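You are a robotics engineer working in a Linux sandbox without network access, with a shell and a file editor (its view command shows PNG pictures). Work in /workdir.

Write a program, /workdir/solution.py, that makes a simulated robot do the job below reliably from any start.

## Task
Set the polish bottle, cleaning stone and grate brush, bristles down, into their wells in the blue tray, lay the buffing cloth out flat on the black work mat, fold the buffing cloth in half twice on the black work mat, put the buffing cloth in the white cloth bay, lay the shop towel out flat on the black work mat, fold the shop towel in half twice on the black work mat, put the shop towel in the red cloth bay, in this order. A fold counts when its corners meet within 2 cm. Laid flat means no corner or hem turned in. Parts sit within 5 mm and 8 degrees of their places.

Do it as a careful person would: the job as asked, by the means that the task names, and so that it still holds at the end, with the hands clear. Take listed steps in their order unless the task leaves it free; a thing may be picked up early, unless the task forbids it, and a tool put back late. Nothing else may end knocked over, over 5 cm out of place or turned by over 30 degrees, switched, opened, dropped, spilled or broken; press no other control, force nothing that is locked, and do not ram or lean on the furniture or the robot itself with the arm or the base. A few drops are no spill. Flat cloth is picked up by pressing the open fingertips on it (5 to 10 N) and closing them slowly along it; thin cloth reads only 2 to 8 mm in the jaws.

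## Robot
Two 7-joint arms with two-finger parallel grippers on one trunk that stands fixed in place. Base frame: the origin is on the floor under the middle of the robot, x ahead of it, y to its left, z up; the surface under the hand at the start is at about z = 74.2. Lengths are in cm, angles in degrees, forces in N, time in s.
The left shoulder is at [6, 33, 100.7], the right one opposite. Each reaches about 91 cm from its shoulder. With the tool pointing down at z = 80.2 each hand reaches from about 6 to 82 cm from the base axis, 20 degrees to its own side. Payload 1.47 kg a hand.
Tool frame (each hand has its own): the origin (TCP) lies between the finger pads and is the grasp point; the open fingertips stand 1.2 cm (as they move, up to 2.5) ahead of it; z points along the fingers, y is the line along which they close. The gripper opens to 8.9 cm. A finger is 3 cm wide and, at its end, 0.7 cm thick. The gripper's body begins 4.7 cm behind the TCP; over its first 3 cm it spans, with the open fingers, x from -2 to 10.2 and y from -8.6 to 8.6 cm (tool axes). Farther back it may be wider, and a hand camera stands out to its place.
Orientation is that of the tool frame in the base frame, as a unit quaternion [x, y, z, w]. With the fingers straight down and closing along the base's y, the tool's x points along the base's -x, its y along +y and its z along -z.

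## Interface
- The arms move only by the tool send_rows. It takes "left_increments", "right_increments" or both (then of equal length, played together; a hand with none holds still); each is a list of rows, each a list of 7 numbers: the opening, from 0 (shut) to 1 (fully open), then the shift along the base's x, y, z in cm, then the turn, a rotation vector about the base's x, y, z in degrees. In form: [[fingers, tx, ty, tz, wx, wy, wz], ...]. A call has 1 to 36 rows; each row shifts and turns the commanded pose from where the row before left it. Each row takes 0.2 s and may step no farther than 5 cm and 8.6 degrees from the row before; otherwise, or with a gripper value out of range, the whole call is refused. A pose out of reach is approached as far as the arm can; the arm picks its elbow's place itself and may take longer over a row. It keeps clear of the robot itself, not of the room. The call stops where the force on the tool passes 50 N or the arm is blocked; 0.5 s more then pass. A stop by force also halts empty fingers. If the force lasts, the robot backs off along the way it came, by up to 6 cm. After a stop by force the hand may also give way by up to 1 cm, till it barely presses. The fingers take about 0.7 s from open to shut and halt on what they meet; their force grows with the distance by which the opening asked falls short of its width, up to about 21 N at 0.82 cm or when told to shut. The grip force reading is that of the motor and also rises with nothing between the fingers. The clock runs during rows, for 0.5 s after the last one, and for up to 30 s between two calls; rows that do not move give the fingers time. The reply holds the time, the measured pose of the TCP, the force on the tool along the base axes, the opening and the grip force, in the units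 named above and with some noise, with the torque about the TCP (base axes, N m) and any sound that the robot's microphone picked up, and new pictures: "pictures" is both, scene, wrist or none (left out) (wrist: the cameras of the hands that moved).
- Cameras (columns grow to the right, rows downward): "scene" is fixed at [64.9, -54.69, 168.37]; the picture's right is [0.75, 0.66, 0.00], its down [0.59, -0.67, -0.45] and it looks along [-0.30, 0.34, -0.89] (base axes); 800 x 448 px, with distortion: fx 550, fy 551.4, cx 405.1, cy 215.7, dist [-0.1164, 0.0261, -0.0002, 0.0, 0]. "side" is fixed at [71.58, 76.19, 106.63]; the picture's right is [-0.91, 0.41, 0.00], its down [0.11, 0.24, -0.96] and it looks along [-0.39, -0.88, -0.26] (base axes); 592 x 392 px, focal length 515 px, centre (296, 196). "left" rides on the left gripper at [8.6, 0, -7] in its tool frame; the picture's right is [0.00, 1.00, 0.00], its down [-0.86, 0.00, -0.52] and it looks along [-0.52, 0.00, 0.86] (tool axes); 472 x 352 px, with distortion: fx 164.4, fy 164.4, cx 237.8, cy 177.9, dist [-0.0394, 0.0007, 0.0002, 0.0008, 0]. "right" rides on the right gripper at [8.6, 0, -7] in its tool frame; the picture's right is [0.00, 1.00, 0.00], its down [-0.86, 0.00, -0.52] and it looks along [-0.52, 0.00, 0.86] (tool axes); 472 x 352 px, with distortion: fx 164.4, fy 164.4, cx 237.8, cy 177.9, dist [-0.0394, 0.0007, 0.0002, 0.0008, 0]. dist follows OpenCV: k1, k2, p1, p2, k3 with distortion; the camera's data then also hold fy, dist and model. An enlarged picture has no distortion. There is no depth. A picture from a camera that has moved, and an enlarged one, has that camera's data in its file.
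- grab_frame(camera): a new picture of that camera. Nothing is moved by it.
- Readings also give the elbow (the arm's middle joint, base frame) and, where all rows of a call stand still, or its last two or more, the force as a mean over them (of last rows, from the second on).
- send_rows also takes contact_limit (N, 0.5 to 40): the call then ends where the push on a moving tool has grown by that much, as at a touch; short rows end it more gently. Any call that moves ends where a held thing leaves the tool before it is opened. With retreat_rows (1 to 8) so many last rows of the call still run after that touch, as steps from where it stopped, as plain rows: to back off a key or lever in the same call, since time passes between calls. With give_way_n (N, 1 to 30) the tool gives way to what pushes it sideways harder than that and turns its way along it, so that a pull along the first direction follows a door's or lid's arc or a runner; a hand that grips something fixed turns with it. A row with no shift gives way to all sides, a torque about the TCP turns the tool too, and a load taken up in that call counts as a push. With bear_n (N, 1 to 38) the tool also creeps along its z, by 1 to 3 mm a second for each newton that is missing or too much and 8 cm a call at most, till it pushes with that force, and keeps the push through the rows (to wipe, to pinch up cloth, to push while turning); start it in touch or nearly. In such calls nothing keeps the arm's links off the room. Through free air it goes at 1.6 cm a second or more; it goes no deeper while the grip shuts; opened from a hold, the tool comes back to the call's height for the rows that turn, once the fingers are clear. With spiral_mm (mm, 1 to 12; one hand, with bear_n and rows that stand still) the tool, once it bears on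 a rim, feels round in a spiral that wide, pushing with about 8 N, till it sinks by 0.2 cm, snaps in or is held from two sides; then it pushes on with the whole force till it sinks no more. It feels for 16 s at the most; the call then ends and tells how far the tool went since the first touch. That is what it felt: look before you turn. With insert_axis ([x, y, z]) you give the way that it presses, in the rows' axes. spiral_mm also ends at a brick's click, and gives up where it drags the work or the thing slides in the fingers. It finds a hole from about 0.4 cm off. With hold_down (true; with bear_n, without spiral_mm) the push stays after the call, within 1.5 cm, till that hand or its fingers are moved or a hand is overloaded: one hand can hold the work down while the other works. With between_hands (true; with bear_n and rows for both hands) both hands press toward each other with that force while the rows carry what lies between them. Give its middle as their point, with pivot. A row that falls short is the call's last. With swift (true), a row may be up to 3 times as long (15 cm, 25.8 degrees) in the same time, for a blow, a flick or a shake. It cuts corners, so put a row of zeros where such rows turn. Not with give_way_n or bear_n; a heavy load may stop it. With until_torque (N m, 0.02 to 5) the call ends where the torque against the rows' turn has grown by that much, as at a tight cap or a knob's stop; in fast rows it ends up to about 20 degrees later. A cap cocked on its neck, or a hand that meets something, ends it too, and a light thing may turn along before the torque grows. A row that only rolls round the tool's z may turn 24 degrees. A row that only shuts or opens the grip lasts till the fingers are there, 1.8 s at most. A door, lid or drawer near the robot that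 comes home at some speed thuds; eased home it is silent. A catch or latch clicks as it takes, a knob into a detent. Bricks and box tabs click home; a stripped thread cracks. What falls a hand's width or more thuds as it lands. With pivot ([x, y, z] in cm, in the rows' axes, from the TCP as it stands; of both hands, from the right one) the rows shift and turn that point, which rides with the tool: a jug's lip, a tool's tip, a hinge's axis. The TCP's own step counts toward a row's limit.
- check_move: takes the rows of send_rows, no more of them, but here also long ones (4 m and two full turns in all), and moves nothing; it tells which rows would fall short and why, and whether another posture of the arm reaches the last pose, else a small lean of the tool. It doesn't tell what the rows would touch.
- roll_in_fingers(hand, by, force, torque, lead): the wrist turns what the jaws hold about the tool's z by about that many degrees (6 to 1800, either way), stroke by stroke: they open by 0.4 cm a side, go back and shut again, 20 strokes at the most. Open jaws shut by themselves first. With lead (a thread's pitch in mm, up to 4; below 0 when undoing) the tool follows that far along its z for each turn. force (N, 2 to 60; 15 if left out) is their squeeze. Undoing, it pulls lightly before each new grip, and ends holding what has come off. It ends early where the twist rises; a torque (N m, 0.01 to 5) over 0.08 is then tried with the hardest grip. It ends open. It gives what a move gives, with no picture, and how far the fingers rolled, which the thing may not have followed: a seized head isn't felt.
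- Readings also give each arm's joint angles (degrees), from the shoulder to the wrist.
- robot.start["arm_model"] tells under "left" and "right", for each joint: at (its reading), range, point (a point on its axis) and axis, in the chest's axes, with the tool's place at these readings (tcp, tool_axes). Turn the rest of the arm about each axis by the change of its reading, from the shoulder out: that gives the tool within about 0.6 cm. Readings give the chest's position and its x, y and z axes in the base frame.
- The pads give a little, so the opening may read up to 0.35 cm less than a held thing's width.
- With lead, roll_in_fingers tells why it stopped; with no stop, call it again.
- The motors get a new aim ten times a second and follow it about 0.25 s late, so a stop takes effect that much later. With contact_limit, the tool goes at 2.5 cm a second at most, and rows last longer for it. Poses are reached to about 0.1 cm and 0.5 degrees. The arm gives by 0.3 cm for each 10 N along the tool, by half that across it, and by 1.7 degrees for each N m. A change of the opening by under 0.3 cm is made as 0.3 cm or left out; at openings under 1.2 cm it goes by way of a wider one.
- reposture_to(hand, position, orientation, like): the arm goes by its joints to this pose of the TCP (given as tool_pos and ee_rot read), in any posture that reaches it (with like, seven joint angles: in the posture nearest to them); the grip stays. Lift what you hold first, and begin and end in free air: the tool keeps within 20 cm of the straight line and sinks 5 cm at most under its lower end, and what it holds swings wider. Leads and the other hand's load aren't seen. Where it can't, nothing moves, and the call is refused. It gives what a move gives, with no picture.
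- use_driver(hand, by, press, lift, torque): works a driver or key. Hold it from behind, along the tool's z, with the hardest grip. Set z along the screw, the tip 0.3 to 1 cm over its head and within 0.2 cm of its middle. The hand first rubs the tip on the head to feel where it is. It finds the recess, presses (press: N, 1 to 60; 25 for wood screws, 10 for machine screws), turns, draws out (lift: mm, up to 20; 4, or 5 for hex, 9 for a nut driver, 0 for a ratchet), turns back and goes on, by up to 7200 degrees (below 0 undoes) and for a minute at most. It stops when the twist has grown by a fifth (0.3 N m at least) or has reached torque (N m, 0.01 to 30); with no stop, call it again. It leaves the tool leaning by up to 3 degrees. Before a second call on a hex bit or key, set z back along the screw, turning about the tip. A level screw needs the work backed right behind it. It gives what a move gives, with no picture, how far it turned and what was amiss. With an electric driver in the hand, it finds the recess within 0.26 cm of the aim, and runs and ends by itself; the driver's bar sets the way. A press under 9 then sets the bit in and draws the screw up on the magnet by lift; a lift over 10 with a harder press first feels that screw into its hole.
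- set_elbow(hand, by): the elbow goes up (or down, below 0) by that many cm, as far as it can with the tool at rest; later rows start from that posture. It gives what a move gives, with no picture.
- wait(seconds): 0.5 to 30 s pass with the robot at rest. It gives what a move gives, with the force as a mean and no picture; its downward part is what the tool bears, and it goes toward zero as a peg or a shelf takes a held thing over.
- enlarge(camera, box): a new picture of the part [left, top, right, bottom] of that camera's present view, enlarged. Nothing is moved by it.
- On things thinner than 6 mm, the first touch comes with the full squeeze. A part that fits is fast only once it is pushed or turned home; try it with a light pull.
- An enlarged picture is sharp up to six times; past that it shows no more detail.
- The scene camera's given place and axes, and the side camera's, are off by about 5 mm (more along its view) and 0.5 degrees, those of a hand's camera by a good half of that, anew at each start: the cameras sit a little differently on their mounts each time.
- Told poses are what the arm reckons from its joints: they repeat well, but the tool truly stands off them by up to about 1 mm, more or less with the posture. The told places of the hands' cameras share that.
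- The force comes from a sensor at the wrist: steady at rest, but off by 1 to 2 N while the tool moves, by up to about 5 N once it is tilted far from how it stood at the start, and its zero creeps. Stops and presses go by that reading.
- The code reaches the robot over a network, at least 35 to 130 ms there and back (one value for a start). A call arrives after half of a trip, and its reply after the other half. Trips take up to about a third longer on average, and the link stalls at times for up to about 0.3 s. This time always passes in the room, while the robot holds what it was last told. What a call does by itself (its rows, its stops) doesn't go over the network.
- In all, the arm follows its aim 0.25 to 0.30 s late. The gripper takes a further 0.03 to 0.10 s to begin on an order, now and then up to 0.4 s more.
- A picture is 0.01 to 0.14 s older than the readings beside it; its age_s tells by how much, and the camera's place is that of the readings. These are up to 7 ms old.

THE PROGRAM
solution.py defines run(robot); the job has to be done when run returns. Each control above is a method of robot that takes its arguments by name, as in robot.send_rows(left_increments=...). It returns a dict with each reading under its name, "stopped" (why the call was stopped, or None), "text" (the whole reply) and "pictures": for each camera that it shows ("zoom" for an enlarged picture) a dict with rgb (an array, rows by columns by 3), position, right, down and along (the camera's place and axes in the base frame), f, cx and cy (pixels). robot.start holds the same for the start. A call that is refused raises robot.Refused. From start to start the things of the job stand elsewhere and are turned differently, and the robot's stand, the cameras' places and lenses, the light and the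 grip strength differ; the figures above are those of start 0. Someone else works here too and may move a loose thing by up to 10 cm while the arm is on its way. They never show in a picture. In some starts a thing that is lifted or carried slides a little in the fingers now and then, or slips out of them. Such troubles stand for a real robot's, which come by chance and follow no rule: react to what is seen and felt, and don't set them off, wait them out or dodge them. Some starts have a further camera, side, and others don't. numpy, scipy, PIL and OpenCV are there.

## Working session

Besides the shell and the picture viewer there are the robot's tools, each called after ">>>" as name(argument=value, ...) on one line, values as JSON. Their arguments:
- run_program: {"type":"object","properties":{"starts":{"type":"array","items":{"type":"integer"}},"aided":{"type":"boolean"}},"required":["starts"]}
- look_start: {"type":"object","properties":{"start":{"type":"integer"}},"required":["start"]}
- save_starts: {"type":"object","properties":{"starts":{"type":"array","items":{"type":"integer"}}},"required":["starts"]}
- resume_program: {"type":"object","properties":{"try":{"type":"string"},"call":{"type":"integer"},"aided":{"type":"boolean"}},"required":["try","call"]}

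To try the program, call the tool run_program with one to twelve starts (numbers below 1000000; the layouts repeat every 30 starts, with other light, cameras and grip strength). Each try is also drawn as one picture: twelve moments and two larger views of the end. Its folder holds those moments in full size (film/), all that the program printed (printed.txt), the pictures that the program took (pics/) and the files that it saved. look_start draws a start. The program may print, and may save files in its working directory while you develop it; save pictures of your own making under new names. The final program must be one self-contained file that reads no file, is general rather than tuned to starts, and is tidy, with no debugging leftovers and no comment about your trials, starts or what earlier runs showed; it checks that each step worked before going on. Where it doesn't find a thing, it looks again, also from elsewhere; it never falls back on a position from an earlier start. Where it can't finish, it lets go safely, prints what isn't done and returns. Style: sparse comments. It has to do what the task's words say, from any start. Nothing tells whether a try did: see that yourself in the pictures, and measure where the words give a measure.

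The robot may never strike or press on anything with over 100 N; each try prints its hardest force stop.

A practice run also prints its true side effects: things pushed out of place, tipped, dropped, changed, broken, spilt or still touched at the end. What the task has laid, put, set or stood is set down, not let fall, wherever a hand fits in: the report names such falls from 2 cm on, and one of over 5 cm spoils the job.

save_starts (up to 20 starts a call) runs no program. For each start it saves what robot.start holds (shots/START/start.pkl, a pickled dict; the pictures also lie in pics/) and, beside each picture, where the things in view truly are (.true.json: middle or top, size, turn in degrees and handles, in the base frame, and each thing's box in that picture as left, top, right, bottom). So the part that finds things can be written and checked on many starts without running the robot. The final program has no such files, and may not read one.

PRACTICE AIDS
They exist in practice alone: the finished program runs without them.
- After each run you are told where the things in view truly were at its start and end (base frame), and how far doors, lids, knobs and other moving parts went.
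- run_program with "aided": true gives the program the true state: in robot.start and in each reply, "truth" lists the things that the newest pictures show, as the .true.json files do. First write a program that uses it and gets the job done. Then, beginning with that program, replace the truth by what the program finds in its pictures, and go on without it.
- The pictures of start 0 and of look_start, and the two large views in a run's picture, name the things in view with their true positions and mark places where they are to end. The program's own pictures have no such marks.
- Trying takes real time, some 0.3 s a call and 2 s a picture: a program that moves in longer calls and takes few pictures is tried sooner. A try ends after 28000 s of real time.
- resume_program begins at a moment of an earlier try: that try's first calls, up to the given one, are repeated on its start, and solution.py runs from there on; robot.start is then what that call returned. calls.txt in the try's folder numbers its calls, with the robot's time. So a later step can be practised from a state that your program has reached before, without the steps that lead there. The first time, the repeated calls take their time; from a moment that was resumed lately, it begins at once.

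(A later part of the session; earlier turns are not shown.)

```bash
cd /workdir; cat src/p4_parts.py
```

```text
# ---------------------------------------------------------------- the tray and the parts

NUDGES = .15 * np.array([(0, 0), (1, 0), (-1, 0), (0, 1), (0, -1), (2, 0), (-2, 0), (1, 1), (-1, -1), (1, -1), (-1, 1), (0, 2), (0, -2)])


class Bench(Body):
    def __init__(self, robot):
        super().__init__(robot)
        self.tray = self.mat = None
        self.seated, self.loose = [], {}

    def in_tray(self, xy, z=STRIP):
        return vec(self.tray.apply(vec(xy, 0))[:2], z)

    def park(self, hand):
        place = vec(42, 38, 98) if hand == 'left' else vec(58, self.tray.place[1] + 3, 94)
        self.fly({hand: (place, SIDE[hand] * 180)})

    def survey(self):
        """Finds the tray and the mat, and from the tray's wells the true place of the right hand's camera."""
        here = self.place('right')
        self.move({'left': [dict(to=vec(42, 38, 100), width=FULL_WIDTH)],
                   'right': [dict(to=vec(max(here[0], 46), max(here[1], -20), 102), width=FULL_WIDTH)]})
        for hand in HANDS:
            self.raise_elbow(hand)
        for spot in (None, (48, -16), (56, -12), (44, -22)):
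            views = self.overview(spot, (-90,), 102) if spot else [self.look('right')]
            guesses = self.tray_guesses(views)
            if guesses and self.calibrate_right(guesses[0], views):
                break
        else:
            raise Trouble('the tray is not clearly seen')
        around = self.in_tray((0, 31))[:2]
        for yaw in (-90, -230, -150):
            views = self.overview(around, (yaw,))
            xy, angle, _ = search(views, Grid(around - 36, around + 36, .4), MAT, [MAT_RIM], [], np.arange(-9, 10, 3), 1)[0]
            self.mat, met = fit(views, WORK_MAT, Pose(vec(xy, MAT), turn(0, 0, angle)), reaches=(1.5, .7, .3))
            if met > .35:
                self.loose = {part: self.candidates(part, views)[0][1] for part in PARTS}
                return views
        raise Trouble('the mat is not clearly seen')

    def calibrate_right(self, guess, views):
        self.tray, mount, fits = guess, self.mounts['right'], []
        for yaw in sorted((-255, -180, -90), key=lambda a: abs(a - self.yaw('right'))):
            self.fly({'right': (self.in_tray((3, 9.5), 96) if yaw == -180 else self.in_tray((2, 11), 92), yaw)})
            views = views + [self.look('right')]
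        for guess in self.tray_guesses(views):
            for shift in (0, 1.2, -1.2):
                mount.offset = np.zeros(6)
                fits.append((*fit(views, WELLS, guess.moved(vec(shift, np.zeros(5))), reaches=(.9, .6, .4, .25, .15), mount=mount), mount.offset))
        self.tray, met, offset = max(fits, key=lambda f: f[1], default=(guess, 0, 0))
        mount.offset = offset if met > .65 else np.zeros(6)
        return met > .65

    def tray_guesses(self, views):
        """Likely poses of the tray, sought round its red bay."""
        grid = Grid((10, -75), (95, 10), .25)
        red = np.any([seen & (colour('red', rgb) > .5) for rgb, seen in (view.plan(grid, MAT) for view in views)], axis=0)
        count, _, stats, centres = cv2.connectedComponentsWithStats(np.uint8(red))
        if count < 2 or stats[1:, 4].max() * grid.cell ** 2 < 50:
            return []
        around = grid.low + centres[1 + stats[1:, 4].argmax()][::-1] * grid.cell - RED_BAY
        patches = [(rectangle(34, 5.5, (0, 9.6)), 'blue'), (rectangle(15, 15, RED_BAY), 'red')]
        found = search(views, Grid(around - 30, around + 30, .25), STRIP + .2, [TRAY_RIM], patches, np.arange(-21, 22, 3))
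        return [Pose(vec(xy, STRIP), turn(0, 0, angle)) for xy, angle, _ in found]

    def overview(self, centre, yaws, height=103):
        views = []
        for yaw in yaws:
            self.fly({'right': (vec(max(centre[0] + 4, 47), centre[1], height), yaw)})
            views.append(self.look('right'))
        return views

    def refit_tray(self, busy=None):
        """Follows the tray, which may have been shifted, by its outline and by the wells that are surely empty."""
        model = Model([TRAY_HULL], [ring for ring, part in zip(WELLS.rings, PARTS) if part not in self.seated + [busy]], spacing=.5)
        self.make_way('right')
        for rise in (0, 5):
            views = []
            for xy, z, yaw in (((4, 6), 96, -90), ((4, 11), 94, -180)):
                self.fly({'right': (self.in_tray(vec(xy) + rise, z + rise), yaw)})
                views.append(self.look('right'))
            fits = [fit(views, model, pose, reaches=(1, .6, .4, .25, .15)) for pose in [self.tray] + self.tray_guesses(views)]
            tray, met = max(fits, key=lambda f: f[1])
            if met > .5:
                self.tray = tray if np.abs(tray.apply(TRAY_HULL) - self.tray.apply(TRAY_HULL)).max() > .2 else self.tray
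                return views
        raise Trouble('the tray is not clearly seen')

    def candidates(self, part, views):
        """Ways the part may be lying, the likeliest first."""
        grid, found = Grid(self.mat.place[:2] - (28, 46), self.mat.place[:2] + (36, 34), .25), []
        for lie, (z, rings, patches, angles) in figures(part).items():
            for xy, angle, score in search(views, grid, MAT + z, rings, patches, angles):
                pose, met = fit(views, part.model, part.resting(xy, angle, lie))
                found.append((met * score * (1 if lie == 'upright' else .9), pose, lie))
        return sorted(found, key=lambda f: -f[0])

    def grip_yaw(self, hand, part, pose, lie):
        """The yaw for a grip across the part from above that best clears the bottle in its well."""
        if part is BOTTLE and lie == 'upright':
            return wrist_yaw(hand, pose.place, 180)
        length = max(pose.axes.T * part.size[:, None], key=lambda a: norm(a[:2]))
        options = {wrist_yaw(hand, pose.place, bearing(length) + a) for a in (0, 180)}

        def cost(yaw):
            x, y, _ = (self.in_tray(BOTTLE.well) - pose.place) @ tool_axes(yaw)
            gap = max(-x - 4, x - 11.5, abs(y) - 7.5) if BOTTLE in self.seated else 9
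            return abs(yaw - SIDE[hand] * 180) + 200 * max(4 - gap, 0)
        return min(options, key=cost)

    def hand_for(self, place):
        spare = {h: spare_reach(h, place) for h in HANDS}
        return 'left' if spare['right'] < min(.5, spare['left'] - 2) else 'right'

    def approach(self, part, pose, lie):
        """Hovers over the supposed part, at last closely, and returns the hand and the pose seen from there, or None."""
        hand = self.hand_for(pose.place)
        self.make_way(hand)
        top, views = 2 * pose.place[2] - MAT, []
        for height in (max(top + 6, 91), top + 5):
            self.fly({hand: (vec(pose.place[:2], height), self.grip_yaw(hand, part, pose, lie))}, min(height, 91))
            views.append(self.look(hand))
            if self.tray_gap(pose.place) < 1:
                pose, met = fit(views, part.model, pose, vec(3, 3, 2, 8, 8, 30), (1.2, .7, .4, .25, .15), floor=STRIP + .3)
            else:
                pose, met = fit(views[-1:], part.model, pose)
            if met < .55:
                return None
            if top + 5 > 90:
                break
        return hand, pose

    def make_way(self, hand):
        other = HANDS[hand == 'left']
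        if SIDE[other] * (self.place(other)[1] - (34 if other == 'left' else self.tray.place[1] + 6)) < 0:
            self.park(other)
        if hand == 'left':
            self.calibrate_left()

    def calibrate_left(self):
        mount, views = self.mounts['left'], []
        if mount.offset.any():
            return
        for yaw, z in ((180, 103), (270, 98)):
            self.fly({'left': (vec(self.mat.place[:2] + (0, 8), z), yaw)})
            views.append(self.look('left'))
        fit(views, WORK_MAT, self.mat, HELD_STILL, (1.2, .8, .5, .3), mount)

    def locate(self, part, views):
        """Finds the part, starting from these views, and ends with a hand hovering over it."""
        mat = self.mat.place[:2]
        spots = [(mat, (-90, -230)), (mat + (12, 0), (-180,)), (mat + (0, -22), (-180, -90), 96), (mat + (0, 14), (-90,))]
        for spot in [None] + spots:
            if spot:
                self.make_way('right')
                views = self.overview(*spot)
            for _ in range(3):
                found = self.candidates(part, views) if views else []
                if not found or found[0][0] < .15:
                    break
                seen = self.approach(part, *found[0][1:])
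                if seen:
                    return seen + found[0][2:]
                hand = self.hand_for(found[0][1].place)
                self.fly({hand: (vec(self.place(hand)[:2], 98), self.yaw(hand))})
                views = [self.look(hand)]
        raise Trouble(f'the {part.name} is not to be found')

    def take(self, hand, place, yaw, width, lean=(0, 0)):
        back = -tool_axes(yaw, lean)[:, 2]
        clear = np.clip(self.place(hand)[2] - place[2] - .5, 3, 7)
        over = dict(to=place + back * clear, yaw=yaw, lean=lean, width=min(width + 2.2, FULL_WIDTH), rows=2)
        self.go(hand, *([dict(over, z=self.place(hand)[2])] if norm(lean) > 3 else []), over)
        if self.go(hand, dict(to=place), contact_limit=6):
            raise Trouble('the fingers met something on the way down')
        self.go(hand, dict(width=0, rows=4), dict(rows=2))
        self.check_hold(hand, width)

    def check_hold(self, hand, width):
        if abs(self.opening(hand) - width + .05) > .4:
            raise Trouble('the part is not in the fingers')

    def set_down(self, hand, height):
        """Lowers what the hand holds till it rests, as it should at this height of the TCP, and lets go."""
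        for limit in (3, 4, 6):
            self.go(hand, dict(z=height - 1.2), contact_limit=limit, may_empty=True)
            if self.place(hand)[2] < height + 1 or self.opening(hand) < 1.5:
                break
        self.let_go(hand)

    def let_go(self, hand):
        self.go(hand, dict(width=min(self.opening(hand) + 1.2, FULL_WIDTH), rows=2), dict(rows=2), may_empty=True)
        self.go(hand, dict(by=-5 * self.axes(hand)[:, 2]))

    def clearance(self, part, start, end):
        """How far the way from start to end keeps from the other loose parts."""
        gaps = [99]
        for other, pose in self.loose.items():
            if other is not part and other not in self.seated:
                length = max(pose.axes.T * other.size[:, None], key=lambda a: norm(a[:2]))[:2]
                spine = pose.place[:2] + np.linspace(-.4, .4, 5)[:, None] * length
                gaps.append(np.linalg.norm(np.linspace(start[:2], end[:2], 30)[:, None] - spine, axis=-1).min() - 1.9)
        return min(gaps)

    def free_spot(self, part):
        """A level place in both hands' reach, with room for the right one to lean far toward its shoulder."""
        def merit(spot):
            out = unit(spot - SHOULDER['right'])
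            return min(self.clearance(part, spot - 10 * out, spot + 6 * out), 8) - norm(spot - (49, -2)) / 8
        far_edge, y = self.mat.place[:2] + (MAT_RIM[0, 0], 0)
        spots = Grid((44, y - 6), (63, y + 13), 2).xy.reshape(-1, 2)
        return max((s for s in spots if abs(s[0] - far_edge) > 2.4 and spare_reach('left', vec(s, 80)) > 2 and spare_reach('right', vec(s, 80)) > 11), key=merit)

    def insert(self, part, pose):
        hand, width = 'right', part.size[1]
        place = vec(pose.place[:2], pose.place[2] - part.size[2] / 2 + part.grip_height)
        self.take(hand, place, self.grip_yaw(hand, part, pose, 'upright'), width)
        upright = dict(yaw=bearing(self.tray.axes[:, 0]) - 180, lean=(0, 0))
        off_centre = (place - self.place(hand)) @ self.axes(hand)[:, 0]
        well = self.in_tray(part.well - (off_centre, 0), part.grip_height + STRIP + 2.6)
        beside = self.in_tray(part.well + (0, 7 + part.size[0] / 5), well[2])
        is_clear = self.clearance(part, place, beside) > part.size[0] / 2 + 1.5 and self.tray_gap(place) > part.size[0] / 2
        high = part.grip_height + MAT + 4.9
        self.go(hand, dict(z=high - 2.4 * is_clear), step=2)
        self.check_hold(hand, width)
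        self.go(hand, dict(upright, to=beside, z=high - 2.4 * is_clear), dict(to=beside, rows=2), dict(to=well), dict(rows=2),
                step=1.2 if part is BOTTLE else 2.2)
        self.check_hold(hand, width)
        if not self.sink(hand, well, upright, part.grip_height):
            self.go(hand, dict(z=high + 2), dict(to=beside, z=high + 2), dict(to=vec(self.free_spot(part), high)), step=2.2)
            self.set_down(hand, part.grip_height + MAT)
            raise Trouble('the part did not sink into its well')
        self.let_go(hand)

    def sink(self, hand, well, upright, grip_height):
        """Lowers the held part into its well, trying a little to each side where it meets the rim."""
        rim, home = grip_height + STRIP, grip_height + WELL_FLOOR
        if self.go(hand, dict(upright, to=well, z=rim + .5, rows=5), contact_limit=3):
            return False
        for nudge in NUDGES:
            spot = well + self.tray.axes @ vec(nudge, 0)
            self.go(hand, dict(z=rim + .4), dict(upright, to=spot, z=rim + .4, rows=2))
            self.go(hand, dict(upright, to=spot, z=home - .8, rows=12), contact_limit=3)
            if self.place(hand)[2] < rim - .6:
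                if self.place(hand)[2] > home + .25:
                    self.go(hand, dict(rows=5), bear_n=6)
                return True
        return False

    def tray_gap(self, place):
        return (np.abs((place - self.tray.place) @ self.tray.axes)[:2] - TRAY_RIM[0]).max()

    def is_seated(self, part):
        views = self.refit_tray(part)
        home = part.resting(self.in_tray(part.well)[:2], bearing(self.tray.axes[:, 0]), 'upright', WELL_FLOOR)
        fits = [fit(views, part.model, home, vec(1, 1, rise, 3, 3, 3), (.5, .3, .2, .15), floor=STRIP + .3) for rise in (1, .01)]
        pose, met = max(fits, key=lambda f: f[1])
        top = views[0].sample(views[0].project(pose.apply(layers((circle(.6), part.size[2] / 2))))[0][None])
        is_home = norm(pose.place - home.place) < (.95 if part is BOTTLE else .42) and pose.axes[2, 2] > .99
        return met > .6 and is_home and colour(part.tint, top).mean() > .5

    def shift(self, hand, part, pose, lie, spin):
        """Carries the part, as it lies, to a free spot and turns it there."""
        yaw = self.grip_yaw(hand, part, pose, lie)
        spot = self.free_spot(part)
        yaw = min((yaw, wrist_yaw(hand, pose.place, yaw + 180)), key=lambda a: abs(a + spin - wrist_yaw(hand, spot, 180)))
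        tall = np.abs(pose.axes[2]) @ part.size
        grip = max(min(tall * .62, tall - 2), tall - 4, 2.8)
        place = vec(pose.place[:2], pose.place[2] - tall / 2 + grip)
        lean = reaching_lean(hand, place)
        width = np.abs(tool_axes(yaw)[:, 1] @ pose.axes) @ part.size if part is not BOTTLE else part.size[1]
        self.fly({hand: (vec(place[:2], max(place[2] + 7, 88)), yaw)}, 88)
        self.take(hand, place, yaw, width, lean)
        along = toward(yaw + spin) * (lean @ toward(yaw))
        high = max(place[2] + 1, grip + MAT + 4.9)
        self.go(hand, dict(z=high, lean=reaching_lean(hand, vec(place[:2], high))), dict(to=vec(spot, high), yaw=wrist_yaw(hand, spot, yaw + spin), lean=along), step=2.2)
        self.check_hold(hand, width)
        self.set_down(hand, grip + MAT)

    def rearrange(self, hand, part, pose, lie):
        """One step toward having the part upright within the right hand's reach: a shift, or a quarter tumble."""
        if lie == 'upright':
            return self.shift(hand, part, pose, lie, 0)
        rising = 2 if abs(pose.axes[2, 2]) < .5 and (part is not BRUSH or lie == 'end') else 0
        tall, wide = np.abs(pose.axes[2]) @ part.size, part.size[rising]
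        leans = vec(62, -28) if tall < wide else vec(-28, 62)
        spot = self.free_spot(part)
        out = unit(spot - SHOULDER['right'])
        up = pose.axes[:, rising]
        if (part is STONE or rising == 0) and up[:2] @ out * leans[0] > 0:
            up = -up
        spin = wrap(bearing(-out * leans[0]) - bearing(up))
        if abs(spin) > 15 or norm(spot - pose.place[:2]) > 3 or pose.place[2] - tall / 2 > MAT + .5:
            return self.shift(hand, part, pose, lie, spin)
        out = -unit(up[:2]) * np.sign(leans[0])
        first, last = max(tall / 2, 2.7), max(wide / 2, 2.7)
        place = pose.place + (first - tall / 2) * UP + (last - wide / 2) * up
        yaw = wrist_yaw('right', place, bearing(out) + 180)
        width = np.abs(np.cross(up, UP) @ pose.axes) @ part.size if part is not BOTTLE else part.size[1]
        self.fly({'right': (vec(place[:2], max(place[2] + 7, 88)), yaw)}, 88)
        self.take('right', place, yaw, width, out * leans[0])
        self.go('right', dict(z=MAT + np.hypot(first, last) + 1.2), dict(lean=out * leans[1]), step=2, spin=6)
        self.check_hold('right', width)
        self.set_down('right', last + MAT)

    def back_off(self):
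        """Sets down whatever a hand still holds and lifts both hands clear."""
        for hand in HANDS * 2:
            try:
                if self.width[hand] < .1 and self.opening(hand) > 1.5:
                    self.set_down(hand, MAT + 3)
                here = vec(self.place(hand)[:2], max(self.place(hand)[2], 96))
                if self.width[hand] < FULL_WIDTH or self.place(hand)[2] < 95:
                    self.go(hand, dict(z=max(self.place(hand)[2], 86), width=max(self.width[hand], 3)),
                            dict(to=here, lean=reaching_lean(hand, here)), dict(width=FULL_WIDTH))
            except Trouble as trouble:
                print(f'While backing off: {trouble}')

    def stow(self, part, views):
        for attempt in range(12):
            try:
                hand, pose, lie = self.locate(part, views)
                self.loose[part] = pose
                if lie == 'upright' and norm((pose.place - self.in_tray(part.well))[:2]) < 1 and self.is_seated(part):
                    break
                if lie != 'upright' or hand != 'right' or spare_reach(hand, pose.place) < .5 or self.tray_gap(pose.place) < 1:
                    self.rearrange(hand, part, pose, lie)
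                    self.back_off()
                else:
                    self.insert(part, pose)
                    if self.is_seated(part):
                        break
            except Trouble as trouble:
                print(f'{part.name}: {trouble}')
                self.back_off()
                self.refit_tray(part)
            views = [self.look('right')]
        else:
            raise Trouble(f'the {part.name} is not in its well')
        self.seated.append(part)
```

```bash
cd /workdir; grep -v "^STATE\|-> fit" runs/117_start0/log.txt | grep -n "^insert\|^sink\|^PRINT\|^stow\|true \[" | head -40; echo; grep -v "^STATE\|-> fit" runs/117_start0/log.txt | sed -n '/#19 t/,/#50 t/p' | cut -c1-200
```

```text
24:stow (polish bottle ())
31:      true [46.0, -0.5, 80.1] yaw 168.0 tilt 0
34:insert (polish bottle <[45.96 -0.51 80.15] -16>)
76:PRINT polish bottle: the part did not sink into its well
82:      true [51.9, -1.2, 80.1] yaw 165.0 tilt 0
85:      true [51.9, -1.2, 80.1] yaw 165.0 tilt 0
88:      true [51.9, -1.2, 80.1] yaw 165.0 tilt 0
95:      true [51.9, -1.2, 80.1] yaw 165.0 tilt 0
98:      true [51.9, -1.2, 80.1] yaw 165.0 tilt 0
103:      true [51.9, -1.2, 80.1] yaw 165.0 tilt 0
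106:      true [51.9, -1.2, 80.1] yaw 165.0 tilt 0
112:      true [51.9, -1.2, 80.1] yaw 165.0 tilt 0
115:insert (polish bottle <[51.9  -1.15 80.15] -16>)
157:PRINT polish bottle: the part did not sink into its well
163:      true [51.9, -1.1, 80.1] yaw 165.0 tilt 0
166:      true [51.9, -1.1, 80.1] yaw 165.0 tilt 0
169:      true [51.9, -1.1, 80.1] yaw 165.0 tilt 0
176:      true [51.9, -1.1, 80.1] yaw 165.0 tilt 0
179:      true [51.9, -1.1, 80.1] yaw 165.0 tilt 0
184:      true [51.9, -1.1, 80.1] yaw 165.0 tilt 0
187:      true [51.9, -1.1, 80.1] yaw 165.0 tilt 0
194:      true [51.9, -1.1, 80.1] yaw 165.0 tilt 0
197:insert (polish bottle <[51.86 -1.12 80.15] -5>)
215:      true [27.9, -32.4, 80.3] yaw 165.0 tilt 0
218:      true [27.9, -32.4, 80.3] yaw 165.0 tilt 0
221:stow (cleaning stone ())
228:      true [33.0, -6.5, 76.3] yaw -17.0 tilt 0
231:      true [33.0, -6.5, 76.3] yaw -17.0 tilt 0
234:insert (cleaning stone <[32.91 -6.54 76.3 ] 73>)
249:PRINT cleaning stone: the part did not sink into its well
255:      true [48.0, -1.2, 76.3] yaw -91.0 tilt 0
258:      true [48.0, -1.2, 76.3] yaw -91.0 tilt 0
261:      true [48.0, -1.2, 76.3] yaw -91.0 tilt 0
268:      true [48.0, -1.2, 76.3] yaw -91.0 tilt 0
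271:      true [48.0, -1.2, 76.3] yaw -91.0 tilt 0
274:insert (cleaning stone <[47.89 -1.12 76.3 ] -1>)
280:PRINT cleaning stone: stopped in row 5 (right hand): the held thing left the tool; the commanded pose is now the measured one
286:      true [46.8, -3.5, 76.3] yaw -90.0 tilt 0
289:      true [46.8, -3.5, 76.3] yaw -90.0 tilt 0
292:      true [46.8, -3.5, 76.3] yaw -90.0 tilt 0

   #19 t46.8 send  r [ 27.58 -32.48  86.54] F[-0.1, 0.1, -1.4] op 3.68 gf 20.0 ey -33 j7 1 J[0, -50, 1, 173, 1] 
   #20 t47.6 send  r [ 27.6  -32.47  86.55] F[-0.2, 0.0, -1.4] op 3.68 gf 19.9 ey -33 j7 1 J[0, -50, 1, 173, 1] 
   #21 t49.2 send {'contact_limit': 3} r [ 27.76 -32.55  84.44] F[0.1, -0.2, -0.7] op 3.68 gf 19.9 ey -33 j7 0 J[0, -46, 1, 175, 1] 
   #22 t50.4 send  r [ 27.71 -32.44  84.35] F[0.5, -0.3, -0.6] op 3.68 gf 20.3 ey -33 j7 1 J[1, -45, 1, 175, 1] 
   #23 t51.4 send {'contact_limit': 3} r [ 27.71 -32.44  84.35] F[-0.1, -0.8, 0.9] op 3.68 gf 20.4 ey -33 j7 1 J[1, -45, 1, 175, 1] 2 (right hand): the force on the tool changed by as much as 
   #24 t52.6 send  r [ 27.81 -32.56  84.38] F[-0.1, -0.5, -0.9] op 3.68 gf 20.1 ey -33 j7 1 J[0, -45, 1, 175, 1] 
   #25 t53.6 send {'contact_limit': 3} r [ 27.81 -32.55  84.38] F[-0.4, -0.1, 0.4] op 3.68 gf 20.1 ey -33 j7 1 J[0, -45, 1, 175, 1] 2 (right hand): the force on the tool changed by as much as 
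   #26 t54.8 send  r [ 27.59 -32.47  84.35] F[0.6, -0.6, -0.2] op 3.68 gf 19.8 ey -33 j7 0 J[1, -46, 1, 176, 1] 
   #27 t55.8 send {'contact_limit': 3} r [ 27.59 -32.47  84.35] F[0.2, -0.7, 0.7] op 3.68 gf 19.7 ey -33 j7 0 J[1, -46, 1, 176, 1] 2 (right hand): the force on the tool changed by as much as 
   #28 t57.0 send  r [ 27.69 -32.38  84.36] F[-0.5, -0.7, 1.2] op 3.68 gf 19.7 ey -33 j7 1 J[1, -45, 1, 175, 1] 
   #29 t58.0 send {'contact_limit': 3} r [ 27.7  -32.39  84.36] F[0.2, -0.8, 0.7] op 3.68 gf 20.1 ey -33 j7 1 J[1, -45, 1, 175, 1] 2 (right hand): the force on the tool changed by as much as 
   #30 t59.2 send  r [ 27.75 -32.6   84.37] F[0.4, 1.0, 0.8] op 3.68 gf 19.8 ey -33 j7 1 J[0, -45, 1, 175, 1] 
   #31 t60.2 send {'contact_limit': 3} r [ 27.76 -32.59  84.37] F[0.4, 0.6, 0.2] op 3.68 gf 20.4 ey -33 j7 1 J[0, -45, 1, 175, 1] 2 (right hand): the force on the tool changed by as much as 
   #32 t61.4 send  r [ 28.   -32.53  84.34] F[-0.2, -0.5, 0.7] op 3.68 gf 19.8 ey -33 j7 1 J[0, -44, 1, 174, 1] 
   #33 t62.4 send {'contact_limit': 3} r [ 28.   -32.53  84.34] F[-0.5, -0.3, 0.6] op 3.68 gf 20.4 ey -33 j7 1 J[0, -44, 1, 174, 1] 2 (right hand): the force on the tool changed by as much as 
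   #34 t63.6 send  r [ 27.54 -32.47  84.35] F[1.9, -1.4, -0.6] op 3.68 gf 20.3 ey -33 j7 1 J[1, -47, 1, 176, 1] 
   #35 t64.7 send {'contact_limit': 3} r [ 27.53 -32.47  84.35] F[0.1, -0.5, 1.1] op 3.68 gf 20.5 ey -33 j7 1 J[1, -47, 1, 176, 1] 2 (right hand): the force on the tool changed by as much as 
   #36 t65.9 send  r [ 27.77 -32.37  84.37] F[-0.5, -0.8, 0.2] op 3.68 gf 19.9 ey -33 j7 1 J[1, -45, 1, 175, 1] 
   #37 t66.9 send {'contact_limit': 3} r [ 27.75 -32.36  84.37] F[-0.3, -0.9, 0.7] op 3.68 gf 20.1 ey -33 j7 1 J[1, -45, 1, 175, 1] 2 (right hand): the force on the tool changed by as much as 
   #38 t68.1 send  r [ 27.64 -32.56  84.34] F[1.1, 2.5, -0.5] op 3.68 gf 20.4 ey -33 j7 1 J[0, -46, 1, 176, 1] 
   #39 t69.2 send {'contact_limit': 3} r [ 27.65 -32.56  84.33] F[1.0, 0.3, 0.7] op 3.68 gf 20.1 ey -33 j7 1 J[0, -46, 1, 176, 1] 2 (right hand): the force on the tool changed by as much as 
   #40 t70.4 send  r [ 27.8  -32.72  84.36] F[0.9, 1.2, -1.1] op 3.68 gf 19.6 ey -33 j7 0 J[0, -45, 1, 175, 1] 
   #41 t71.4 send {'contact_limit': 3} r [ 27.8  -32.7   84.36] F[-0.4, 0.6, 0.4] op 3.68 gf 19.5 ey -33 j7 0 J[0, -45, 1, 175, 1] 2 (right hand): the force on the tool changed by as much as 
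   #42 t72.6 send  r [ 27.57 -32.4   84.36] F[1.7, -1.9, 0.1] op 3.68 gf 19.8 ey -33 j7 1 J[1, -46, 2, 176, 1] 
   #43 t73.6 send {'contact_limit': 3} r [ 27.57 -32.41  84.36] F[0.0, -0.8, 0.7] op 3.68 gf 20.3 ey -33 j7 1 J[1, -46, 2, 175, 1] 2 (right hand): the force on the tool changed by as much as 
   #44 t74.8 send  r [ 27.76 -32.23  84.34] F[1.5, -2.5, -0.5] op 3.68 gf 19.6 ey -33 j7 1 J[1, -45, 2, 175, 1] 
   #45 t75.8 send {'contact_limit': 3} r [ 27.75 -32.23  84.34] F[1.3, -2.9, -0.4] op 3.68 gf 20.4 ey -33 j7 1 J[1, -45, 2, 175, 1] 2 (right hand): the force on the tool changed by as much as 
   #46 t77.0 send  r [ 27.65 -32.66  84.37] F[0.5, 0.5, -0.9] op 3.68 gf 20.4 ey -33 j7 -0 J[0, -45, 0, 175, 1] 
   #47 t78.1 send {'contact_limit': 3} r [ 27.68 -32.66  84.34] F[-0.2, -0.2, 0.8] op 3.68 gf 19.5 ey -33 j7 -0 J[0, -45, 0, 175, 1] 2 (right hand): the force on the tool changed by as much as 
free_spot (polish bottle)
 -> free_spot [52.   -1.17]
   #48 t83.1 send  r [51.95 -1.28 86.77] F[-0.2, -0.1, -1.3] op 3.68 gf 20.2 ey -27 j7 42 J[15, 24, 22, 104, -11] 
   #49 t85.1 send {'contact_limit': 3} r [51.95 -1.21 84.13] F[0.4, -0.4, 0.0] op 3.68 gf 19.7 ey -26 j7 43 J[16, 26, 21, 106, -12] 2 (right hand): the force on the tool changed by as much as 
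   #50 t86.2 send {'contact_limit': 4} r [51.97 -1.21 84.13] F[0.0, -0.7, 0.6] op 3.68 gf 19.9 ey -26 j7 42 J[16, 26, 21, 106, -12] 1 (right hand): the force on the tool changed by as much as 
```

```bash
cd /workdir; grep -v "^STATE" runs/117_start0/log.txt | awk '/PRINT polish/{f++} f==1' | grep -v "^ -> fit.* 0\.[0-4][0-9])" | cut -c1-190 | head -64
```

```text
PRINT polish bottle: the part did not sink into its well
back_off ()
   #54 t91.7 send  r [51.9  -1.27 96.08] F[-0.1, -0.2, 0.2] op 8.9 gf 0.0 ey -27 j7 40 J[15, 18, 23, 96, -7] 
refit_tray (polish bottle)
   #55 t94.7 send  r [ 44.63 -36.12  95.93] F[0.0, -0.1, -0.3] op 8.9 gf 0.1 ey -33 j7 -95 J[-4, -15, 0, 134, 0] 
   #56 look right
      true [51.9, -1.2, 80.1] yaw 165.0 tilt 0
   #57 t97.8 send  r [ 44.47 -31.07  93.97] F[0.3, -0.1, -0.3] op 8.9 gf 0.1 ey -31 j7 0 J[-11, -15, 13, 136, 4] 
   #58 look right
      true [51.9, -1.2, 80.1] yaw 165.0 tilt 0
 -> fit (<[ 40.51 -42.1   76.35] -0> 0.75)
 -> fit (<[ 40.51 -42.1   76.35] -0> 0.75)
 -> fit (<[ 43.01 -42.1   76.35] -0> 0.53)
 -> fit (<[ 38.74 -42.09  76.35] -0> 0.53)
 -> refit_tray ( )
   #59 look right
      true [51.9, -1.2, 80.1] yaw 165.0 tilt 0
locate (polish bottle ())
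candidates (polish bottle ())
 -> fit (<[ 22.37 -36.88  76.1 ] -144> 0.50)
 -> candidates ((0.17 <[ 37.45 -31.96  80.15] 9> upright) (0.12 <[ 54.28 -32.65  80.15] -84> upright) (0.10 <[ 22.37 -36.88  76.1 ] -144> end) (0.09 <[ 41.73 -31.8   80.15] -4> upright) (0.0
approach (polish bottle <[ 37.45 -31.96  80.15] 9> upright)
   #60 t100.7 send  r [ 37.52 -31.94  92.11] F[-0.2, -0.5, 0.3] op 8.9 gf 0.1 ey -30 j7 -5 J[-12, -29, 13, 151, 8] 
   #61 look right
      true [51.9, -1.2, 80.1] yaw 165.0 tilt 0
   #62 t101.8 send  r [ 37.45 -31.95  98.  ] F[0.2, -0.5, -0.3] op 8.9 gf 0.1 ey -30 j7 -4 J[-12, -32, 12, 144, 6] 
   #63 look right
      true [51.9, -1.2, 80.1] yaw 165.0 tilt 0
candidates (polish bottle ())
 -> fit (<[ 21.36 -36.66  76.1 ] -162> 0.51)
 -> candidates ((0.10 <[ 33.63 -32.19  80.15] 2> upright) (0.08 <[ 44.61 -31.83  80.15] 17> upright) (0.08 <[ 30.88 -46.61  80.15] 6> upright) (0.08 <[ 21.36 -36.66  76.1 ] -162> end) (0.03 
   #64 t105.8 send  r [ 47.08 -11.07 103.04] F[-0.1, 0.1, 0.0] op 8.9 gf 0.1 ey -31 j7 -62 J[9, -2, 19, 109, 0] 
   #65 look right
      true [51.9, -1.2, 80.1] yaw 165.0 tilt 0
   #66 t110.2 send  r [ 47.09 -11.3  103.02] F[0.0, -0.2, -0.2] op 8.9 gf 0.1 ey -31 j7 78 J[6, -3, 21, 110, 1] 
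   #67 look right
      true [51.9, -1.2, 80.1] yaw 165.0 tilt 0
candidates (polish bottle ( ))
 -> fit (<[51.95 -1.23 80.15] -14> 0.91)
 -> candidates ((0.40 <[51.95 -1.23 80.15] -14> upright) (0.10 <[ 27.36 -27.    76.1 ] 15> end) (0.09 <[ 29.42 -27.47  76.1 ] -114> end) (0.09 <[ 34.27 -28.41  80.15] 9> upright) (0.09 <[ 43
approach (polish bottle <[51.95 -1.23 80.15] -14> upright)
   #68 t113.5 send  r [51.94 -1.22 92.06] F[0.1, -0.6, 0.4] op 8.9 gf 0.1 ey -28 j7 42 J[10, 21, 29, 100, -12] 
   #69 look right
      true [51.9, -1.2, 80.1] yaw 165.0 tilt 0
 -> fit (<[51.9  -1.15 80.15] -16> 0.89)
 -> approach (right <[51.9  -1.15 80.15] -16>)
 -> locate (right <[51.9  -1.15 80.15] -16> upright)
insert (polish bottle <[51.9  -1.15 80.15] -16>)
   #70 t114.6 send  r [51.87 -1.19 88.87] F[0.1, 0.2, 0.6] op 6.05 gf 0.0 ey -28 j7 43 J[10, 23, 28, 103, -13] 
   #71 t118.0 send {'contact_limit': 6} r [51.86 -1.09 81.77] F[0.0, -0.1, 0.3] op 6.05 gf 0.0 ey -27 j7 46 J[12, 30, 25, 106, -16] 
   #72 t120.2 send  r [51.86 -1.12 81.77] F[-0.3, 0.0, 0.7] op 3.68 gf 21.0 ey -27 j7 45 J[12, 30, 25, 106, -16] 
   #73 t121.3 send  r [51.87 -1.13 84.21] F[-0.5, -0.4, 0.0] op 3.68 gf 20.4 ey -27 j7 44 J[12, 27, 26, 105, -15] 
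   #74 t129.1 send  r [ 27.66 -30.18  86.51] F[-0.1, -0.3, -1.0] op 3.68 gf 20.6 ey -32 j7 1 J[-1, -49, 9, 173, 9] 
   #75 t130.5 send  r [ 27.69 -32.32  86.53] F[-0.5, -0.2, -1.0] op 3.68 gf 20.2 ey -31 j7 -3 J[-4, -49, 6, 173, 6] 
   #76 t132.1 send {'contact_limit': 3} r [ 27.76 -32.59  84.4 ] F[-0.1, 0.4, -0.7] op 3.68 gf 20.9 ey -31 j7 -3 J[-4, -45, 6, 175, 6] 
   #77 t133.3 send  r [ 27.76 -32.44  84.43] F[-0.7, 0.1, -0.6] op 3.68 gf 20.9 ey -31 j7 -2 J[-4, -45, 7, 175, 6] 
   #78 t134.4 send {'contact_limit': 3} r [ 27.78 -32.43  84.28] F[-0.2, -0.6, 1.0] op 3.68 gf 20.8 ey -31 j7 -2 J[-4, -45, 7, 175, 6] 3 (right hand): the force on the tool changed by as muc
   #79 t135.6 send  r [ 27.86 -32.52  84.32] F[-0.2, -0.3, -1.3] op 3.68 gf 20.2 ey -31 j7 -3 J[-4, -45, 6, 175, 6] 
   #80 t136.7 send {'contact_limit': 3} r [ 27.91 -32.52  84.27] F[0.0, -0.1, 0.8] op 3.68 gf 20.6 ey -31 j7 -3 J[-4, -45, 6, 175, 6] 3 (right hand): the force on the tool changed by as much
   #81 t137.9 send  r [ 27.56 -32.49  84.35] F[0.7, -0.2, -1.3] op 3.68 gf 21.0 ey -31 j7 -3 J[-4, -46, 7, 175, 6] 
   #82 t138.9 send {'contact_limit': 3} r [ 27.6  -32.52  84.28] F[0.0, -0.4, 0.6] op 3.68 gf 20.6 ey -31 j7 -3 J[-4, -46, 7, 175, 6] 2 (right hand): the force on the tool changed by as much
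   #83 t140.1 send  r [ 27.7  -32.37  84.33] F[-0.5, -0.3, -0.4] op 3.68 gf 20.7 ey -31 j7 -2 J[-4, -46, 7, 175, 6] 
   #84 t141.2 send {'contact_limit': 3} r [ 27.74 -32.34  84.24] F[-0.7, -0.2, 0.9] op 3.68 gf 20.3 ey -31 j7 -2 J[-3, -45, 7, 175, 6] 2 (right hand): the force on the tool changed by as muc
   #85 t142.4 send  r [ 27.73 -32.66  84.4 ] F[0.2, 0.2, -0.8] op 3.68 gf 20.6 ey -31 j7 -3 J[-4, -45, 6, 175, 6] 
```

```bash
cd /workdir; grep -v "^STATE" runs/117_start1/log.txt | awk '/RESULT green fold2/{f=1} f' | cut -c1-190 | head -70
```

```text
RESULT green fold2 #303 c0 [28.0,15.1,74.3] rel [[-1.5,-1.0,0.4],[-1.3,-0.3,0.0],[-0.7,-0.6,0.0]] max 1.8 xy 1.8
RESULT   seen area 193 sides [15.9 13.5 15.  14. ] gaps [0.7 1.1 1.4 0.5] corners [[25.7,0.8],[41.6,2.3],[41.1,15.8],[26.1,14.8]]
   #304 t536.6 send  l [42.09 38.06 97.98] F[0.2, -0.1, 0.0] op 2.38 gf 0.1 ey 35 j7 -4 J[7, -22, -14, 136, -5] 
   #305 t537.9 send  r [32.01  4.57 91.98] F[-0.6, 0.3, 0.4] op 0.0 gf 20.0 ey -28 j7 -34 J[48, 1, 8, 124, 0] 
   #306 look right
   #307 zoom right
CLOSE2 green fold2 right 307 [27.75, 15.19] [[-1.0, 0.023], [-0.068, 0.998]]
put_away ([area 193 corners [[25.7, 0.8], [41.6, 2.3], [41.1, 15.8], [26.1, 14.8]] sides [15.88 13.5  14.95 14.03] gaps [0.74 1.06 1.41 0.53]] 1)
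refit_tray ()
   #308 t540.3 send  r [ 44.64 -26.19  96.02] F[0.0, 0.5, -0.3] op 0.0 gf 20.9 ey -36 j7 -75 J[32, -15, -20, 133, -6] 
   #309 look right
   #310 t543.2 send  r [ 44.64 -21.06  94.03] F[-0.4, 0.5, 0.1] op 0.0 gf 20.6 ey -34 j7 18 J[24, -11, -7, 133, -2] 
   #311 look right
 -> fit (<[ 40.74 -32.22  76.35] 1> 0.53)
 -> fit (<[ 40.74 -32.22  76.35] 1> 0.52)
 -> fit (<[ 39.2  -32.24  76.35] 1> 0.43)
 -> fit (<[ 43.38 -32.19  76.35] 1> 0.36)
 -> refit_tray ( )
lift_packet ([area 193 corners [[25.7, 0.8], [41.6, 2.3], [41.1, 15.8], [26.1, 14.8]] sides [15.88 13.5  14.95 14.03] gaps [0.74 1.06 1.41 0.53]] 1)
aim ([area 193 corners [[25.7, 0.8], [41.6, 2.3], [41.1, 15.8], [26.1, 14.8]] sides [15.88 13.5  14.95 14.03] gaps [0.74 1.06 1.41 0.53]] )
   #312 t546.5 send  r [39.8   9.81 85.97] F[0.0, 0.4, -0.4] op 0.0 gf 20.1 ey -22 j7 -31 J[44, 21, 9, 108, -4] 
   #313 look right
 -> aim {right:[[41.04  9.78] yaw -94]}
   #314 t548.9 send  r [40.86  9.77 77.78] F[-0.3, 0.1, 0.0] op 4.49 gf 0.0 ey -19 j7 -48 J[32, 46, 14, 84, 12] 
   #315 t551.4 send  l [25.64  8.52 85.97] F[-0.1, -0.3, 0.1] op 2.38 gf 0.1 ey 34 j7 45 J[27, -23, 26, 156, 14] 
   #316 t553.2 send  l [30.16  8.76 77.72] F[-0.1, 0.5, 2.0] op 0.0 gf 19.0 ey 29 j7 77 J[5, -3, 42, 160, -26] 
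   #317 t554.2 send {'bear_n': 3, 'hold_down': True} l [30.15  8.79 77.72] F[-0.1, 0.7, 2.4] op 0.0 gf 19.1 ey 29 j7 77 J[5, -3, 42, 160, -26] 
   #318 t555.4 send {'bear_n': 12, 'hold_down': True} l [30.3   8.79 77.41] F[-1.7, 0.4, 6.4] op 0.0 gf 18.2 ey 29 j7 82 J[3, -2, 42, 160, -33] 
scoop ([[41.04  9.78] yaw -94])
   #319 t559.9 send  r [39.97  9.9  77.34] F[-0.2, 0.2, 0.4] op 1.17 gf 0.0 ey -19 j7 -48 J[32, 46, 14, 85, 13] 
   #320 t561.3 send  r [40.22  9.83 76.9 ] F[-0.8, 1.0, 2.1] op 0.31 gf 5.2 ey -19 j7 -48 J[32, 46, 14, 85, 12] 
   #321 t562.1 send  r [40.22  9.83 76.9 ] F[-0.8, 1.1, 2.2] op 0.31 gf 6.1 ey -19 j7 -48 J[32, 46, 14, 85, 12] 
   #322 t563.2 send  r [40.32  9.8  76.8 ] F[-0.4, 0.7, 0.6] op 0.59 gf 0.1 ey -19 j7 -48 J[32, 46, 14, 85, 12] 
   #323 t564.2 send  r [40.26  9.84 76.94] F[-1.7, 0.7, 2.5] op 0.23 gf 25.0 ey -19 j7 -48 J[32, 46, 14, 85, 12] 
RESULT   hook closed op 0.23 0.0 gf 25.0
   #324 t567.2 send  l [22.67 18.22 88.25] F[0.0, -0.6, 0.0] op 0.0 gf 18.8 ey 42 j7 37 J[30, -50, 12, 170, 11] 
TAG 
   #325 look right
      true [[28.0,15.1,74.3],[26.9,14.1,75.0],[26.6,14.8,74.3],[27.2,14.5,74.4]] d [1.6 1.  0.7 1.  1.4 0.8] open 0.25 top 77.3
RESULT green scooped #325 c0 [28.0,15.1,74.3] rel [[-1.1,-1.0,0.7],[-1.4,-0.3,0.0],[-0.8,-0.6,0.1]] max 1.6 xy 1.5
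   #326 t569.5 send  l [41.99 38.16 98.08] F[-0.2, -0.4, -0.2] op 0.0 gf 18.2 ey 36 j7 -2 J[12, -22, -18, 136, -8] 
   #327 t571.3 send  r [35.27  9.31 85.76] F[-0.2, 0.1, -0.6] op 0.2 gf 24.1 ey -23 j7 -31 J[43, 18, 12, 112, 0] 
   #328 look right
      true [[28.2,15.1,74.3],[27.6,13.1,74.7],[27.1,14.7,74.3],[28.0,14.5,74.5]] d [2.1 1.7 0.9 0.7 1.2 1.5] open 0.17 top 84.8
RESULT   behind 0.0 120
   #329 t574.4 send  r [ 30.33   9.05 104.04] F[0.0, 0.3, -0.5] op 0.2 gf 23.3 ey -28 j7 -25 J[46, 2, 14, 103, -1] 
   #330 t576.0 send  r [ 30.37   9.07 104.04] F[-0.6, 0.3, -0.3] op 0.2 gf 24.1 ey -28 j7 10 J[46, 2, 14, 103, -1] 
   #331 t580.2 send  r [ 49.78 -36.39 104.09] F[-0.2, 0.4, -0.3] op 0.2 gf 23.9 ey -34 j7 87 J[9, -8, -12, 114, -2] 
   #332 t581.3 repo {'hand': 'right', 'position': [49.78, -36.39, 104.09], 'orientation': [0.712, -0.702, 0.006, 0.002], 'like': [-4.427727021349746, -8.112551922574596, 0.0, 113.6, 0.0, 74.
TAG 
   #333 look right
      true [[50.0,-42.7,89.2],[47.3,-31.8,77.8],[48.4,-31.6,77.4],[50.9,-43.0,90.0]] d [16.   1.2 17.2  1.2 16.3 16.9] open 0.13 top 102.9
RESULT green over #333 c0 [50.0,-42.7,89.2] rel [[-2.7,10.9,-11.4],[-1.6,11.1,-11.8],[0.9,-0.3,0.8]] max 17.2 xy 11.8
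   #334 t588.0 send  r [ 43.17 -36.35  77.86] F[-0.3, 0.2, 0.5] op 0.2 gf 24.1 ey -34 j7 83 J[-14, 7, 8, 170, 0] 
   #335 t590.6 send  r [ 41.72 -36.4   92.  ] F[-0.3, 0.1, -0.4] op 2.38 gf 0.0 ey -37 j7 91 J[18, -20, -23, 144, -9] 
inspect ()
   #336 t592.0 send  r [ 49.81 -30.2   94.04] F[-0.6, 0.4, -0.1] op 2.38 gf 0.0 ey -33 j7 95 J[23, -4, -19, 126, -2] 
   #337 look right
      true [[55.3,-43.6,74.5],[51.0,-32.1,74.5],[50.9,-32.6,74.6],[54.4,-44.1,75.5]] d [12.3  0.5 12.1  1.4 11.8 12.5] open 0.27 top 79.9
 -> inspect [area 227 corners [[39.4, -40.1], [54.9, -44.4], [62.8, -29.8], [53.7, -23.2]] sides [16.09 16.61 11.21 22.1 ] gaps [2.09 0.2  1.89 2.59]]
RESULT green bay #337 c0 [55.3,-43.6,74.5] rel [[-4.3,11.5,0.0],[-4.4,11.0,0.1],[-0.9,-0.5,1.0]] max 12.5 xy 12.5
RESULT   seen area 227 sides [16.1 16.6 11.2 22.1] gaps [2.1 0.2 1.9 2.6] corners [[39.4,-40.1],[54.9,-44.4],[62.8,-29.8],[53.7,-23.2]]
 -> pack False
RESULT packed False
back_off ()
   #338 t593.9 send  l [42.02 38.07 98.06] F[0.0, -0.3, -0.2] op 8.89 gf 0.0 ey 36 j7 -2 J[13, -22, -18, 136, -8] 
   #339 t595.8 send  r [ 49.87 -30.27  96.05] F[-0.9, 0.4, -0.2] op 8.89 gf 0.1 ey -34 j7 95 J[23, -6, -19, 124, -2] 
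```

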